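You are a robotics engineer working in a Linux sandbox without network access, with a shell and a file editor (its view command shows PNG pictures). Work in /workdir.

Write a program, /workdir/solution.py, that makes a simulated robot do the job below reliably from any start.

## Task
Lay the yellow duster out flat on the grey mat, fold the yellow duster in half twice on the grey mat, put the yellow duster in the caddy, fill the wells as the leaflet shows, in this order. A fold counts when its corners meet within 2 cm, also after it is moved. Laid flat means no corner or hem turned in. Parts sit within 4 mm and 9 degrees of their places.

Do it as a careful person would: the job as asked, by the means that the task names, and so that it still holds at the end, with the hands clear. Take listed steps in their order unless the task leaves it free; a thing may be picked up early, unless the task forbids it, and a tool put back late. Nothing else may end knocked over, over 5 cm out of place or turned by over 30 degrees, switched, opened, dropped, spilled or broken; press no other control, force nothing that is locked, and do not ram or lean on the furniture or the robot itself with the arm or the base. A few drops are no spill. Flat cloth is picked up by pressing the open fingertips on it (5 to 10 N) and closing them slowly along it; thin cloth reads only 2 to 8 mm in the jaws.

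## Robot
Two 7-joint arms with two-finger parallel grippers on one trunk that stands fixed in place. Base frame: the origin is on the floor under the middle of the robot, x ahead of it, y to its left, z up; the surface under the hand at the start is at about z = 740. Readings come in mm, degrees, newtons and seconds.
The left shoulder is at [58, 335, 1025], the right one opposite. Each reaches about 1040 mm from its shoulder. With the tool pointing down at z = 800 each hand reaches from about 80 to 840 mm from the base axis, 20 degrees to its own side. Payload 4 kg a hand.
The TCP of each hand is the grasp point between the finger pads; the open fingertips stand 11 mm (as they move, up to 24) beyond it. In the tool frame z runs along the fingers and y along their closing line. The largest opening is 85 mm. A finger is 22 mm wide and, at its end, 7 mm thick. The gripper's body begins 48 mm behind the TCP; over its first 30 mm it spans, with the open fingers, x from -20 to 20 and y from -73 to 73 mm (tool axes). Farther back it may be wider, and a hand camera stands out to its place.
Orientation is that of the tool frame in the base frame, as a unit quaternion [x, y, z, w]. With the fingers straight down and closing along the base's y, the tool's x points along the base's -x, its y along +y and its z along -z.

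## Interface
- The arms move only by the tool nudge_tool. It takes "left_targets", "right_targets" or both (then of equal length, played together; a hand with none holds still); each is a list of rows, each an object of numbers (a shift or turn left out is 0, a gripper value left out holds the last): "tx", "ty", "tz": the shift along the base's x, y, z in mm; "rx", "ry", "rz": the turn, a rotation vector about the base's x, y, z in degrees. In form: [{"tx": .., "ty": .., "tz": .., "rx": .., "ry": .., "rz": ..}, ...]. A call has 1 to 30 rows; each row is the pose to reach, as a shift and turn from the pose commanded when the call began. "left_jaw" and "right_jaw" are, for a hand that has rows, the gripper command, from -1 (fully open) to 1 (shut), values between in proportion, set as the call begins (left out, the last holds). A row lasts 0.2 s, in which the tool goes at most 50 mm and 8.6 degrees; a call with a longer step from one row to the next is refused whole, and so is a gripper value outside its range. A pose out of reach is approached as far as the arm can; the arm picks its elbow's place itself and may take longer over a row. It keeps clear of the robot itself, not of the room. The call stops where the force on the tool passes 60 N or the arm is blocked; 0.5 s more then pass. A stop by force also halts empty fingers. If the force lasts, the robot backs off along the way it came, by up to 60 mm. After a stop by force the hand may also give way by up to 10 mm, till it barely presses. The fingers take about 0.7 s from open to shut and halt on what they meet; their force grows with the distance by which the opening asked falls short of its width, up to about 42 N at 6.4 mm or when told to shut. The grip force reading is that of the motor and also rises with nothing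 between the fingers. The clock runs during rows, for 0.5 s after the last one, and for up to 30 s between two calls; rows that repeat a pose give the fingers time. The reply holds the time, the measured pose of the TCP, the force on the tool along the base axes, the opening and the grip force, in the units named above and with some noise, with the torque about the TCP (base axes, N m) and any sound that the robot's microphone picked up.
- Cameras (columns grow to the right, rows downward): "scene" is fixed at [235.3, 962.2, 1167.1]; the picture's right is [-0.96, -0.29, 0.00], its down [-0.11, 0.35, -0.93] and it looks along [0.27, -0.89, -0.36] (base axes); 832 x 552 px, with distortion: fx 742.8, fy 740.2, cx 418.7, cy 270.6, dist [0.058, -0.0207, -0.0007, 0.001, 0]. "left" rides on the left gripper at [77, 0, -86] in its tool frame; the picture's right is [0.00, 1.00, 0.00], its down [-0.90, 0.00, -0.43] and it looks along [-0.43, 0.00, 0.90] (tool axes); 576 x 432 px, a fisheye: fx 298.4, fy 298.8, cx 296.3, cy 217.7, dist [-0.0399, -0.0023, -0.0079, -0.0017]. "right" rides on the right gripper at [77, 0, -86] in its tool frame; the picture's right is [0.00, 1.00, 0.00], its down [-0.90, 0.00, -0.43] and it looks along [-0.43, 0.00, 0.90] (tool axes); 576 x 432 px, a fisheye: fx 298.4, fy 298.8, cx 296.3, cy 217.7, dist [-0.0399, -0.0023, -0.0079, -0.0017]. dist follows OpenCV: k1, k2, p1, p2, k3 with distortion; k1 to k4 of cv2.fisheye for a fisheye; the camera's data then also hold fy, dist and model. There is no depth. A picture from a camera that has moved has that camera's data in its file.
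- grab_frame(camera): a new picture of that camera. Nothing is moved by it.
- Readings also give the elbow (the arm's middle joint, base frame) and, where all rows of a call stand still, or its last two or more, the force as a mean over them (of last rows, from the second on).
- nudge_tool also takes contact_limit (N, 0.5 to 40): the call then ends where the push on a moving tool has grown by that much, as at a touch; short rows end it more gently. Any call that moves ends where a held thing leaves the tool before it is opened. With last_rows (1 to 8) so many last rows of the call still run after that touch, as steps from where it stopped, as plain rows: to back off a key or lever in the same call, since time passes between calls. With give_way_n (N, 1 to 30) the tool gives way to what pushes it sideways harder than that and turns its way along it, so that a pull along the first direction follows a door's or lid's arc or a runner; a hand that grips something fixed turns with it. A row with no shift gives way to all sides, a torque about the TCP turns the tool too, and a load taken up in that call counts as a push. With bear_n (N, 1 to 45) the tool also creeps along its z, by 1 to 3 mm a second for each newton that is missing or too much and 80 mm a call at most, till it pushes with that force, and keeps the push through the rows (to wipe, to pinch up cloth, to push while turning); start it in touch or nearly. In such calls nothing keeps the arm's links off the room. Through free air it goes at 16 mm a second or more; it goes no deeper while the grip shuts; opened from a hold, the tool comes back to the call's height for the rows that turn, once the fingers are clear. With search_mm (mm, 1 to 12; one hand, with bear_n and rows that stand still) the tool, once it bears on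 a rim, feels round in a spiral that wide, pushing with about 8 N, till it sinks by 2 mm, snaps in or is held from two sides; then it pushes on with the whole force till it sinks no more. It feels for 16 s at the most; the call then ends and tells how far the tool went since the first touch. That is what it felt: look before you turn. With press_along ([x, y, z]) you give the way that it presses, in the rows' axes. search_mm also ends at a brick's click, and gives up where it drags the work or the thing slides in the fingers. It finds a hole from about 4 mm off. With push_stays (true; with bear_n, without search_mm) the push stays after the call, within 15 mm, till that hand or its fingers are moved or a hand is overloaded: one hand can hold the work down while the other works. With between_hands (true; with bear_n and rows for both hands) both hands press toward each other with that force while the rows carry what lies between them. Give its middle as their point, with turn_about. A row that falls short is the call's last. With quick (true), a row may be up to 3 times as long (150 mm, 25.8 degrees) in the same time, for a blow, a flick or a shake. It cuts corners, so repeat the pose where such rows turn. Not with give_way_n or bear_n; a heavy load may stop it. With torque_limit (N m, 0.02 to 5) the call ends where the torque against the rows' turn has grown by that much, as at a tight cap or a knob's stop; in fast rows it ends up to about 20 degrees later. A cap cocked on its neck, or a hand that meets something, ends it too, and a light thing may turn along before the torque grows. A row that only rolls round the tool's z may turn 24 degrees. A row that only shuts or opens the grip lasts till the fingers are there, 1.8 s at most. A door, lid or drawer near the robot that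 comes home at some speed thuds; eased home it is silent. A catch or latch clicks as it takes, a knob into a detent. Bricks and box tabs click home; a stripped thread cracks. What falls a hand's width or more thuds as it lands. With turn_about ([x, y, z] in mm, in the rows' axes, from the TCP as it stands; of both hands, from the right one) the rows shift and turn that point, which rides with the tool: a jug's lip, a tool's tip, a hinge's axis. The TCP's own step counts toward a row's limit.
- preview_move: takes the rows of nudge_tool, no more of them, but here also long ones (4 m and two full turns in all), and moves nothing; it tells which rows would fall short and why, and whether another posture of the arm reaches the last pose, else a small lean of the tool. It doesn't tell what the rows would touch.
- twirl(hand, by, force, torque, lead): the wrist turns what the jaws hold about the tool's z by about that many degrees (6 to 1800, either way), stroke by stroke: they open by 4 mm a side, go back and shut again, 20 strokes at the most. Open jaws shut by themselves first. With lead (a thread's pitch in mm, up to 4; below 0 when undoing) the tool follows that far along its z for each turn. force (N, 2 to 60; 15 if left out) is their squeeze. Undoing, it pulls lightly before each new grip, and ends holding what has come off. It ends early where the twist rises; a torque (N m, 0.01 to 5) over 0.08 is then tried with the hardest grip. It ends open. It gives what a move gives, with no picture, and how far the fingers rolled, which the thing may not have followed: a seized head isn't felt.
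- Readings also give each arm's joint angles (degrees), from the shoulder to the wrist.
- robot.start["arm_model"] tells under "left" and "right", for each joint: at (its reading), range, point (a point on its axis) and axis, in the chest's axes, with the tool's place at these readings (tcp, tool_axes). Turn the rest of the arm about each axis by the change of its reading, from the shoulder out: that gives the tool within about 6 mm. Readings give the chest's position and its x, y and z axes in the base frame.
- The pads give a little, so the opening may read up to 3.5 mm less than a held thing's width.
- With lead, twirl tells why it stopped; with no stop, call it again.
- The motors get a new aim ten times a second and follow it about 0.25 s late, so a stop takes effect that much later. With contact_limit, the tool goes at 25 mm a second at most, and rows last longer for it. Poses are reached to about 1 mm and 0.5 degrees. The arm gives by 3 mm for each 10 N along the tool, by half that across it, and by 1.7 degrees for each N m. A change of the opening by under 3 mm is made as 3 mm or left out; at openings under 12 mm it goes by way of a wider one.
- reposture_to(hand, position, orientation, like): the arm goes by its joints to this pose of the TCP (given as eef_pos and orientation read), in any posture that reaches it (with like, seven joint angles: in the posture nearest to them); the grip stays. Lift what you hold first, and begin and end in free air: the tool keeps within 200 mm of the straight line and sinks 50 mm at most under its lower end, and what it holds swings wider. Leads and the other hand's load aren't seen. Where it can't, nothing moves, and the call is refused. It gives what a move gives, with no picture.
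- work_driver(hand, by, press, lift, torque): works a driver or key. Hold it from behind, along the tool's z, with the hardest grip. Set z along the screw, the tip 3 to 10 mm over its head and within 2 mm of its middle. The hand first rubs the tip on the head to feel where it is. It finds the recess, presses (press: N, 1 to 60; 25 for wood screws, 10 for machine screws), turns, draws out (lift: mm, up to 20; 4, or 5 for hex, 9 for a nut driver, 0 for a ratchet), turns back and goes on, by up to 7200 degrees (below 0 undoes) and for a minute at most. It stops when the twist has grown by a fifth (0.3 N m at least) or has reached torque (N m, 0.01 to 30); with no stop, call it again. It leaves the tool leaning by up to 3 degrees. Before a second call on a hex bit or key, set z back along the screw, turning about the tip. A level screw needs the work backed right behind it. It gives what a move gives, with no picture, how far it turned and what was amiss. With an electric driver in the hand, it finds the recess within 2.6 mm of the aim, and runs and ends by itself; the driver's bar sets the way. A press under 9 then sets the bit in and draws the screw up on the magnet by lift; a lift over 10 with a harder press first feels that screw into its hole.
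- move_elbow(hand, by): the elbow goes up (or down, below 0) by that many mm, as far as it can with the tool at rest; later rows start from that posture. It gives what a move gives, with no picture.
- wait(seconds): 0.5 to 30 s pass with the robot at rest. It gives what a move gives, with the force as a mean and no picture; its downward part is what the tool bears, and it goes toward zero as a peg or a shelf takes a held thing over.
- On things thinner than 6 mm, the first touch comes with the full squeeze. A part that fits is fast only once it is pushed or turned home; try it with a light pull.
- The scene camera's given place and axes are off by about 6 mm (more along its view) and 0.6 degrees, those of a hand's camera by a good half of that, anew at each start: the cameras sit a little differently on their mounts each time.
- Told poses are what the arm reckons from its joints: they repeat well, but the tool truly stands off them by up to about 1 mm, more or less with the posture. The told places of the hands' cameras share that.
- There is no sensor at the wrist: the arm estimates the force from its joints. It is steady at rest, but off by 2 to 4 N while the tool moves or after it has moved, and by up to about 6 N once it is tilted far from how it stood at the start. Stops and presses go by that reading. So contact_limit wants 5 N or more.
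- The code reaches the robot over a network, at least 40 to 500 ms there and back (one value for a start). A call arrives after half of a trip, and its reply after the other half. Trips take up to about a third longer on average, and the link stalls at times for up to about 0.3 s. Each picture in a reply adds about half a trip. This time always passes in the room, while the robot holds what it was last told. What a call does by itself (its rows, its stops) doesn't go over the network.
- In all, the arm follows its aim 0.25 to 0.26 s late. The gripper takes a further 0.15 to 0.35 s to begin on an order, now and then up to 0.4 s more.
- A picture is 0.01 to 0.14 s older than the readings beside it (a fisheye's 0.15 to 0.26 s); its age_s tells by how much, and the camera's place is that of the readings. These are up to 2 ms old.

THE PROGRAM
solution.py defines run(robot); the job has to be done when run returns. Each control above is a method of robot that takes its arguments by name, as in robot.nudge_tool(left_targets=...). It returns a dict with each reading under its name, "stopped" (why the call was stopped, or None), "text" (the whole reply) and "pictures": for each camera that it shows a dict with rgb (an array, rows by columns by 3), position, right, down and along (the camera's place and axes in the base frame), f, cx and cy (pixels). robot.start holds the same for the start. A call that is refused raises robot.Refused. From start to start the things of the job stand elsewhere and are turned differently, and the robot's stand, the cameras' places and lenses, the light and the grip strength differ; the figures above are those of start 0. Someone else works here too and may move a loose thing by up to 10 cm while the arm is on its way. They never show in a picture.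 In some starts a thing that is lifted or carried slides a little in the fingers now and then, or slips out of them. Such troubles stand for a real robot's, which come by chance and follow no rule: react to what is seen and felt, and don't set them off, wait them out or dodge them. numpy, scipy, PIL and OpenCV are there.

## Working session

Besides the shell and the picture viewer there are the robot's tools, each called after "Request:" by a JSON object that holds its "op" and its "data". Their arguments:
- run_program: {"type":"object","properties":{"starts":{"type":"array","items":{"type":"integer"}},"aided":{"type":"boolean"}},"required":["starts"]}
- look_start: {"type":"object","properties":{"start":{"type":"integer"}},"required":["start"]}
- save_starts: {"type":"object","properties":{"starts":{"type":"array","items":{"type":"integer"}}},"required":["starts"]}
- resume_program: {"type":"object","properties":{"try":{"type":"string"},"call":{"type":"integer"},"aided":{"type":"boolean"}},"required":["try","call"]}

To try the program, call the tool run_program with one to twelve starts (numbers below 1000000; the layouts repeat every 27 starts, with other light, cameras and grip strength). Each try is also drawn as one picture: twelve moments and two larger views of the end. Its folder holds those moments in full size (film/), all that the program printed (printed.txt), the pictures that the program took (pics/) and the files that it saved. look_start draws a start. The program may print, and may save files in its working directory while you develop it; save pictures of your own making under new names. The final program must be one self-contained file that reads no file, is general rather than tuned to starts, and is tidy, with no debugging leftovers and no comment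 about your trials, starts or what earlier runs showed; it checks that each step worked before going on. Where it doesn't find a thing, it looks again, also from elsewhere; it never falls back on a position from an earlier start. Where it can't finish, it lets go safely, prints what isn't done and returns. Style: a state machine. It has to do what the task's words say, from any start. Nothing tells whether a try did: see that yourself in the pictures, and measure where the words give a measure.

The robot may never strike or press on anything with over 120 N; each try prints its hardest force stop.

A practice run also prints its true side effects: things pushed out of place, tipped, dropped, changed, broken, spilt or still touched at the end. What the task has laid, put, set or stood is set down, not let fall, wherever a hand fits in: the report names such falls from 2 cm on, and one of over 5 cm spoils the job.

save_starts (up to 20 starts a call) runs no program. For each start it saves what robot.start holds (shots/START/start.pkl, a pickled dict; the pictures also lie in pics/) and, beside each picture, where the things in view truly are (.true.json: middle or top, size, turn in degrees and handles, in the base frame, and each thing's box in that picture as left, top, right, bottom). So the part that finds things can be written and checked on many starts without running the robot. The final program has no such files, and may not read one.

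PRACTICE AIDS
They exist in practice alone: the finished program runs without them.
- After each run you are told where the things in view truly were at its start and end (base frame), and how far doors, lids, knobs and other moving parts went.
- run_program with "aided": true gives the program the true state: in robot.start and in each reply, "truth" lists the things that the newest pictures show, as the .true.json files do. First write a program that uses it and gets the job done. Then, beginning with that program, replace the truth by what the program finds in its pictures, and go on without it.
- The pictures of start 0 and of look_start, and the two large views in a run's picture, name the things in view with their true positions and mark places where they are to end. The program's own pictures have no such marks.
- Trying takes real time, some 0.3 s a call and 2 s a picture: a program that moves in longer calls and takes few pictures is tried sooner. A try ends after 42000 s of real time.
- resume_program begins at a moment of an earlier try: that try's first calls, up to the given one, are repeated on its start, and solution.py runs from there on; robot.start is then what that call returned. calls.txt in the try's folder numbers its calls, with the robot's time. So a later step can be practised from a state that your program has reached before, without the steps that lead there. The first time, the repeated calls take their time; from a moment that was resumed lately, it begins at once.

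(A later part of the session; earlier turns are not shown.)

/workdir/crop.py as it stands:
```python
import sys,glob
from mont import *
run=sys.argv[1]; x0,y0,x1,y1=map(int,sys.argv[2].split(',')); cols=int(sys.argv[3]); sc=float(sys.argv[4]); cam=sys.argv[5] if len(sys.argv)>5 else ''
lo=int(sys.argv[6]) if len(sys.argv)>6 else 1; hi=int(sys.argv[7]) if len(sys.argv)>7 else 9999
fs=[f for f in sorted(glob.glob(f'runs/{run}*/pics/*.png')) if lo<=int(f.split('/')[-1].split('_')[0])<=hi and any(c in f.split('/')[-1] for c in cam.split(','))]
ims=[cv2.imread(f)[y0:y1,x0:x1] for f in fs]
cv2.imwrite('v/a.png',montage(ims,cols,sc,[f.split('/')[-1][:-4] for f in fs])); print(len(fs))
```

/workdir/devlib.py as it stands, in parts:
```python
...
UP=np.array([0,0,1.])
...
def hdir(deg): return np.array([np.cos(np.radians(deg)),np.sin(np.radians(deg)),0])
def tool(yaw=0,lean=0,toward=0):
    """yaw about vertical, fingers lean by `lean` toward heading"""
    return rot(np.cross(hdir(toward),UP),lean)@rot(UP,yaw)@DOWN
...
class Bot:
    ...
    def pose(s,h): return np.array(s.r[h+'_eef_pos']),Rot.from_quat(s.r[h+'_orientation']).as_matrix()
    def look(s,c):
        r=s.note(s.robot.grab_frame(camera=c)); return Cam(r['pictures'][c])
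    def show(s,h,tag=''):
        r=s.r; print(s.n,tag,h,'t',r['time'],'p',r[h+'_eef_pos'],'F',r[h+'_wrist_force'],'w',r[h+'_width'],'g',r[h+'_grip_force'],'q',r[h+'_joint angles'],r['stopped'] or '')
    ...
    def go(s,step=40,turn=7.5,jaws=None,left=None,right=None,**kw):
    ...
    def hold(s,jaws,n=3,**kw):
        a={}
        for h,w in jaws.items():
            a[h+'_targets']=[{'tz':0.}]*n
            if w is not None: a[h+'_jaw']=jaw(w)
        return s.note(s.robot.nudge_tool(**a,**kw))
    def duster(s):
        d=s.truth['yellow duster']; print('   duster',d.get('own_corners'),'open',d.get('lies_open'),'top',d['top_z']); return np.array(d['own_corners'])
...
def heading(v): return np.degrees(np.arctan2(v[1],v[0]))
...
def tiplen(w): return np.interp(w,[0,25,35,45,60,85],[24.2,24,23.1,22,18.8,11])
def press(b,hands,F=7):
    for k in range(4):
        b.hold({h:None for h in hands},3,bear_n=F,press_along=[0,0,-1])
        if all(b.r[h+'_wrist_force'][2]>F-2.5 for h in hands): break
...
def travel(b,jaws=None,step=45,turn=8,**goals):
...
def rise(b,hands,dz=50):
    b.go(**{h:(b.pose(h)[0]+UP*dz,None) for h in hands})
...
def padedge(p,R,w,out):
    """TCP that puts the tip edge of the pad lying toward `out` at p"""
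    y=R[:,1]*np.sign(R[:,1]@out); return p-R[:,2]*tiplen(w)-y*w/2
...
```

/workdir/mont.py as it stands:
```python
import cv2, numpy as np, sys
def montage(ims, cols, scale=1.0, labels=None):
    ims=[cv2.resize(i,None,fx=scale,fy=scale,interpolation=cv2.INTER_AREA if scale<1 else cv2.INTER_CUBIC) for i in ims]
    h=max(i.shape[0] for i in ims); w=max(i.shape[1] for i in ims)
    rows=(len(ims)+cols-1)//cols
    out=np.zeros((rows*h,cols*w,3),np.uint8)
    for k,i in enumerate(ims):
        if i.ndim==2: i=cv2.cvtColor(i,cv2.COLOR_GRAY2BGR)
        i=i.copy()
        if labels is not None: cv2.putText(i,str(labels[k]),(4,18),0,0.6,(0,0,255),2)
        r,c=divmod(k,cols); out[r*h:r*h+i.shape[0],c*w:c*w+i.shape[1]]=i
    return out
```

View /workdir/v/a.png

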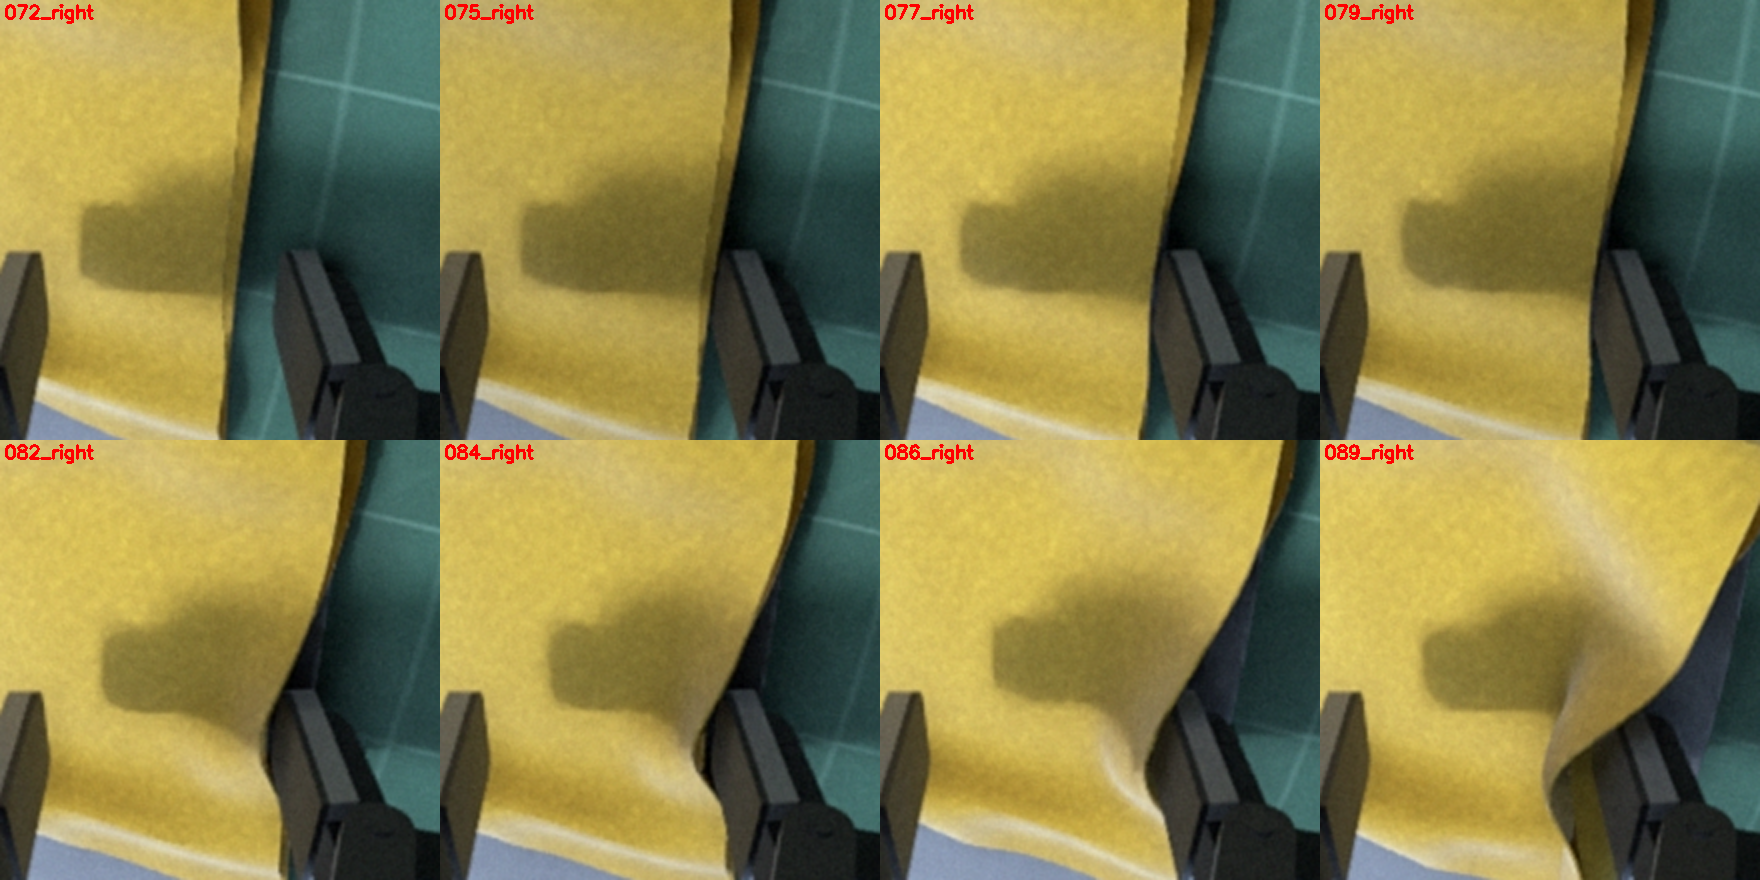

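```bash
cd /workdir; cat > solution.py <<'E'
import sys; sys.path.insert(0,'/workdir')
from devlib import *
def run(robot):
    b=Bot(robot); b.hold({'left':None},1); b.look('left')
    M=np.array(b.truth['grey mat']['centre']); C=b.duster()
    ey=hdir(94); ex=np.cross(ey,UP); yw=heading(ex)
    E=M-ey*180+ex*((C[0]-M)@ex+65); E[2]=744; h='right'; w=40; lam=10
    R=tool(yw+180,lam,yw+90); off=np.zeros(3); z0=-4+7*np.sin(np.radians(lam))
    at=lambda y,z,w=w: (padedge(E+ey*y+UP*z,R,w,-ey)+off,R)
    travel(b,left=(E+[0,550,250],tool(90,20,-90)),right=at(-12,60),jaws={h:w})
    b.go(right=at(-12,0)); press(b,[h],4); b.show(h); 
    dz=b.pose(h)[0][2]-at(-12,z0)[0][2]; print('dz',dz); off[2]=dz+1.2
    def rel():
        p,Q=b.pose(h); y=Q[:,1]*np.sign(Q[:,1]@-ey); q=p+Q[:,2]*tiplen(w)+y*w/2-E-off; print('   pad',round(q@ey,1),round(q[2],1),b.r[h+'_wrist_force'],b.r[h+'_width'])
    b.go(right=[at(-12,3),at(-8,z0)],step=2); rel()
    for y,z in ((1,z0),(3.5,1),(8,6),(12,12),(17,18)):
        b.go(right=at(y,z),step=1.5); rel(); b.look(h); b.duster()
    for w in (28,16,0):
        b.go(right=at(17,18,w),step=3,jaws={h:w}); rel(); b.look(h); b.duster()
    rise(b,[h],25); b.look(h); b.show(h); b.duster()
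E
```

```text
(no output)
```

Request:
{"op": "resume_program", "data": {"try": "026_start11", "call": 47, "aided": true}}

```text
start 11: the program ran to its end; ended at 106 s after 24 calls; force stops 0; side effects: sk cloth is still touched; picture: runs/033_start11/film.png
truly, at the start (base frame, mm): yellow duster middle [735.0, -456.0, 741.0], its own corners [[940.0, -536.0, 741.0], [815.0, -261.0, 742.0], [538.0, -385.0, 741.0], [680.0, -540.0, 749.0]], 98% lying open; grey mat top [595.0, -100.0, 744.0], turned -86.0 degrees; caddy top [531.0, 220.0, 746.0], turned -90.0 degrees; caddy middle [580.0, 220.0, 755.0], turned -90.0 degrees; silver paint bottle middle [399.0, 395.0, 755.0], turned -94.0 degrees; gold paint bottle middle [690.0, 477.0, 783.0], turned -159.0 degrees; black paint bottle middle [715.0, 368.0, 783.0], turned -123.0 degrees; white glue bottle middle [648.0, 558.0, 757.0], turned -7.0 degrees; red paint dauber middle [423.0, 445.0, 770.0], turned -60.0 degrees; blue paint dauber middle [628.0, 443.0, 776.0], turned 170.0 degrees; green paint dauber middle [520.0, 338.0, 769.0], turned 103.0 degrees; orange paint dauber middle [580.0, 337.0, 770.0], turned 56.0 degrees; grey mat middle [595.0, -100.0, 742.0], turned -86.0 degrees; bottle board middle [595.0, 422.0, 743.0], turned -93.0 degrees
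truly, at the end (base frame, mm): yellow duster middle [539.0, -137.0, 754.0], its own corners [[472.0, -279.0, 791.0], [469.0, 9.0, 745.0], [455.0, 1.0, 745.0], [473.0, -279.0, 792.0]], 48% lying open; grey mat top [594.0, -98.0, 744.0], turned -87.0 degrees; caddy top [531.0, 220.0, 746.0], turned -90.0 degrees; caddy middle [580.0, 220.0, 755.0], turned -90.0 degrees; silver paint bottle middle [399.0, 395.0, 755.0], turned -94.0 degrees; gold paint bottle middle [690.0, 477.0, 783.0], turned -159.0 degrees; black paint bottle middle [715.0, 368.0, 783.0], turned -123.0 degrees; white glue bottle middle [648.0, 558.0, 757.0], turned -7.0 degrees; red paint dauber middle [423.0, 445.0, 770.0], turned -60.0 degrees; blue paint dauber middle [628.0, 443.0, 776.0], turned 170.0 degrees; green paint dauber middle [520.0, 338.0, 769.0], turned 103.0 degrees; orange paint dauber middle [580.0, 337.0, 770.0], turned 56.0 degrees; grey mat middle [594.0, -98.0, 742.0], turned -87.0 degrees; bottle board middle [595.0, 422.0, 743.0], turned -93.0 degrees; caddy leaflet middle [908.0, 171.0, 873.0], turned -87.0 degrees
   duster [[474.0, -293.0, 745.0], [469.0, 7.0, 745.0], [455.0, -1.0, 745.0], [477.0, -291.0, 746.0]] open 0.5 top 760.0
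5  right t 86.5 p [538.8, -281.1, 766.5] F [-0.5, -0.8, 5.7] w 40.5 g 0.0 q [-4.1, 45.0, -5.1, 98.7, -10.6, 37.6, 13.0] 
dz -0.3959156274323732
   pad -8.6 -4.1 [-0.5, -2.4, 3.2] 40.5
   pad 0.7 -4.0 [0.5, -4.3, -0.1] 40.5
   duster [[474.0, -292.0, 745.0], [469.0, 7.0, 745.0], [455.0, -1.0, 745.0], [478.0, -290.0, 746.0]] open 0.5 top 760.0
   pad 5.5 0.9 [0.6, 1.0, -2.1] 39.9
   duster [[473.0, -290.0, 745.0], [469.0, 9.0, 745.0], [455.0, 1.0, 745.0], [477.0, -288.0, 746.0]] open 0.5 top 761.0
   pad 7.5 5.6 [1.1, -0.4, -1.5] 39.9
   duster [[474.0, -291.0, 746.0], [469.0, 9.0, 745.0], [455.0, 1.0, 745.0], [478.0, -288.0, 747.0]] open 0.5 top 760.0
   pad 12.2 12.0 [0.1, 0.3, -1.2] 39.9
   duster [[474.0, -290.0, 755.0], [469.0, 9.0, 745.0], [455.0, 1.0, 745.0], [476.0, -286.0, 755.0]] open 0.49 top 764.0
   pad 16.9 18.0 [0.3, -1.4, -0.4] 39.9
   duster [[474.0, -286.0, 763.0], [469.0, 9.0, 745.0], [455.0, 1.0, 745.0], [474.0, -284.0, 763.0]] open 0.49 top 769.0
   pad 17.1 18.1 [0.9, -0.5, -1.0] 27.9
   duster [[474.0, -285.0, 763.0], [469.0, 9.0, 745.0], [455.0, 1.0, 745.0], [474.0, -283.0, 763.0]] open 0.49 top 769.0
   pad 16.7 18.1 [1.6, -1.1, -1.3] 15.9
   duster [[474.0, -285.0, 763.0], [469.0, 9.0, 745.0], [455.0, 1.0, 745.0], [474.0, -283.0, 763.0]] open 0.49 top 769.0
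   pad 17.1 17.9 [0.8, -0.2, -0.7] 2.1
   duster [[473.0, -283.0, 765.0], [469.0, 9.0, 745.0], [455.0, 1.0, 745.0], [474.0, -282.0, 765.0]] open 0.49 top 771.0
24  right t 105.8 p [537.6, -271.5, 811.2] F [-0.3, -0.7, -0.1] w 2.1 g 38.5 q [-2.3, 40.1, -4.4, 97.4, -10.1, 43.7, 10.3] 
   duster [[473.0, -279.0, 791.0], [469.0, 9.0, 745.0], [455.0, 1.0, 745.0], [473.0, -279.0, 792.0]] open 0.48 top 796.0
```

```bash
cd /workdir; python crop.py 033 210,130,410,350 5 1.8 right 63
```

```text
9
```

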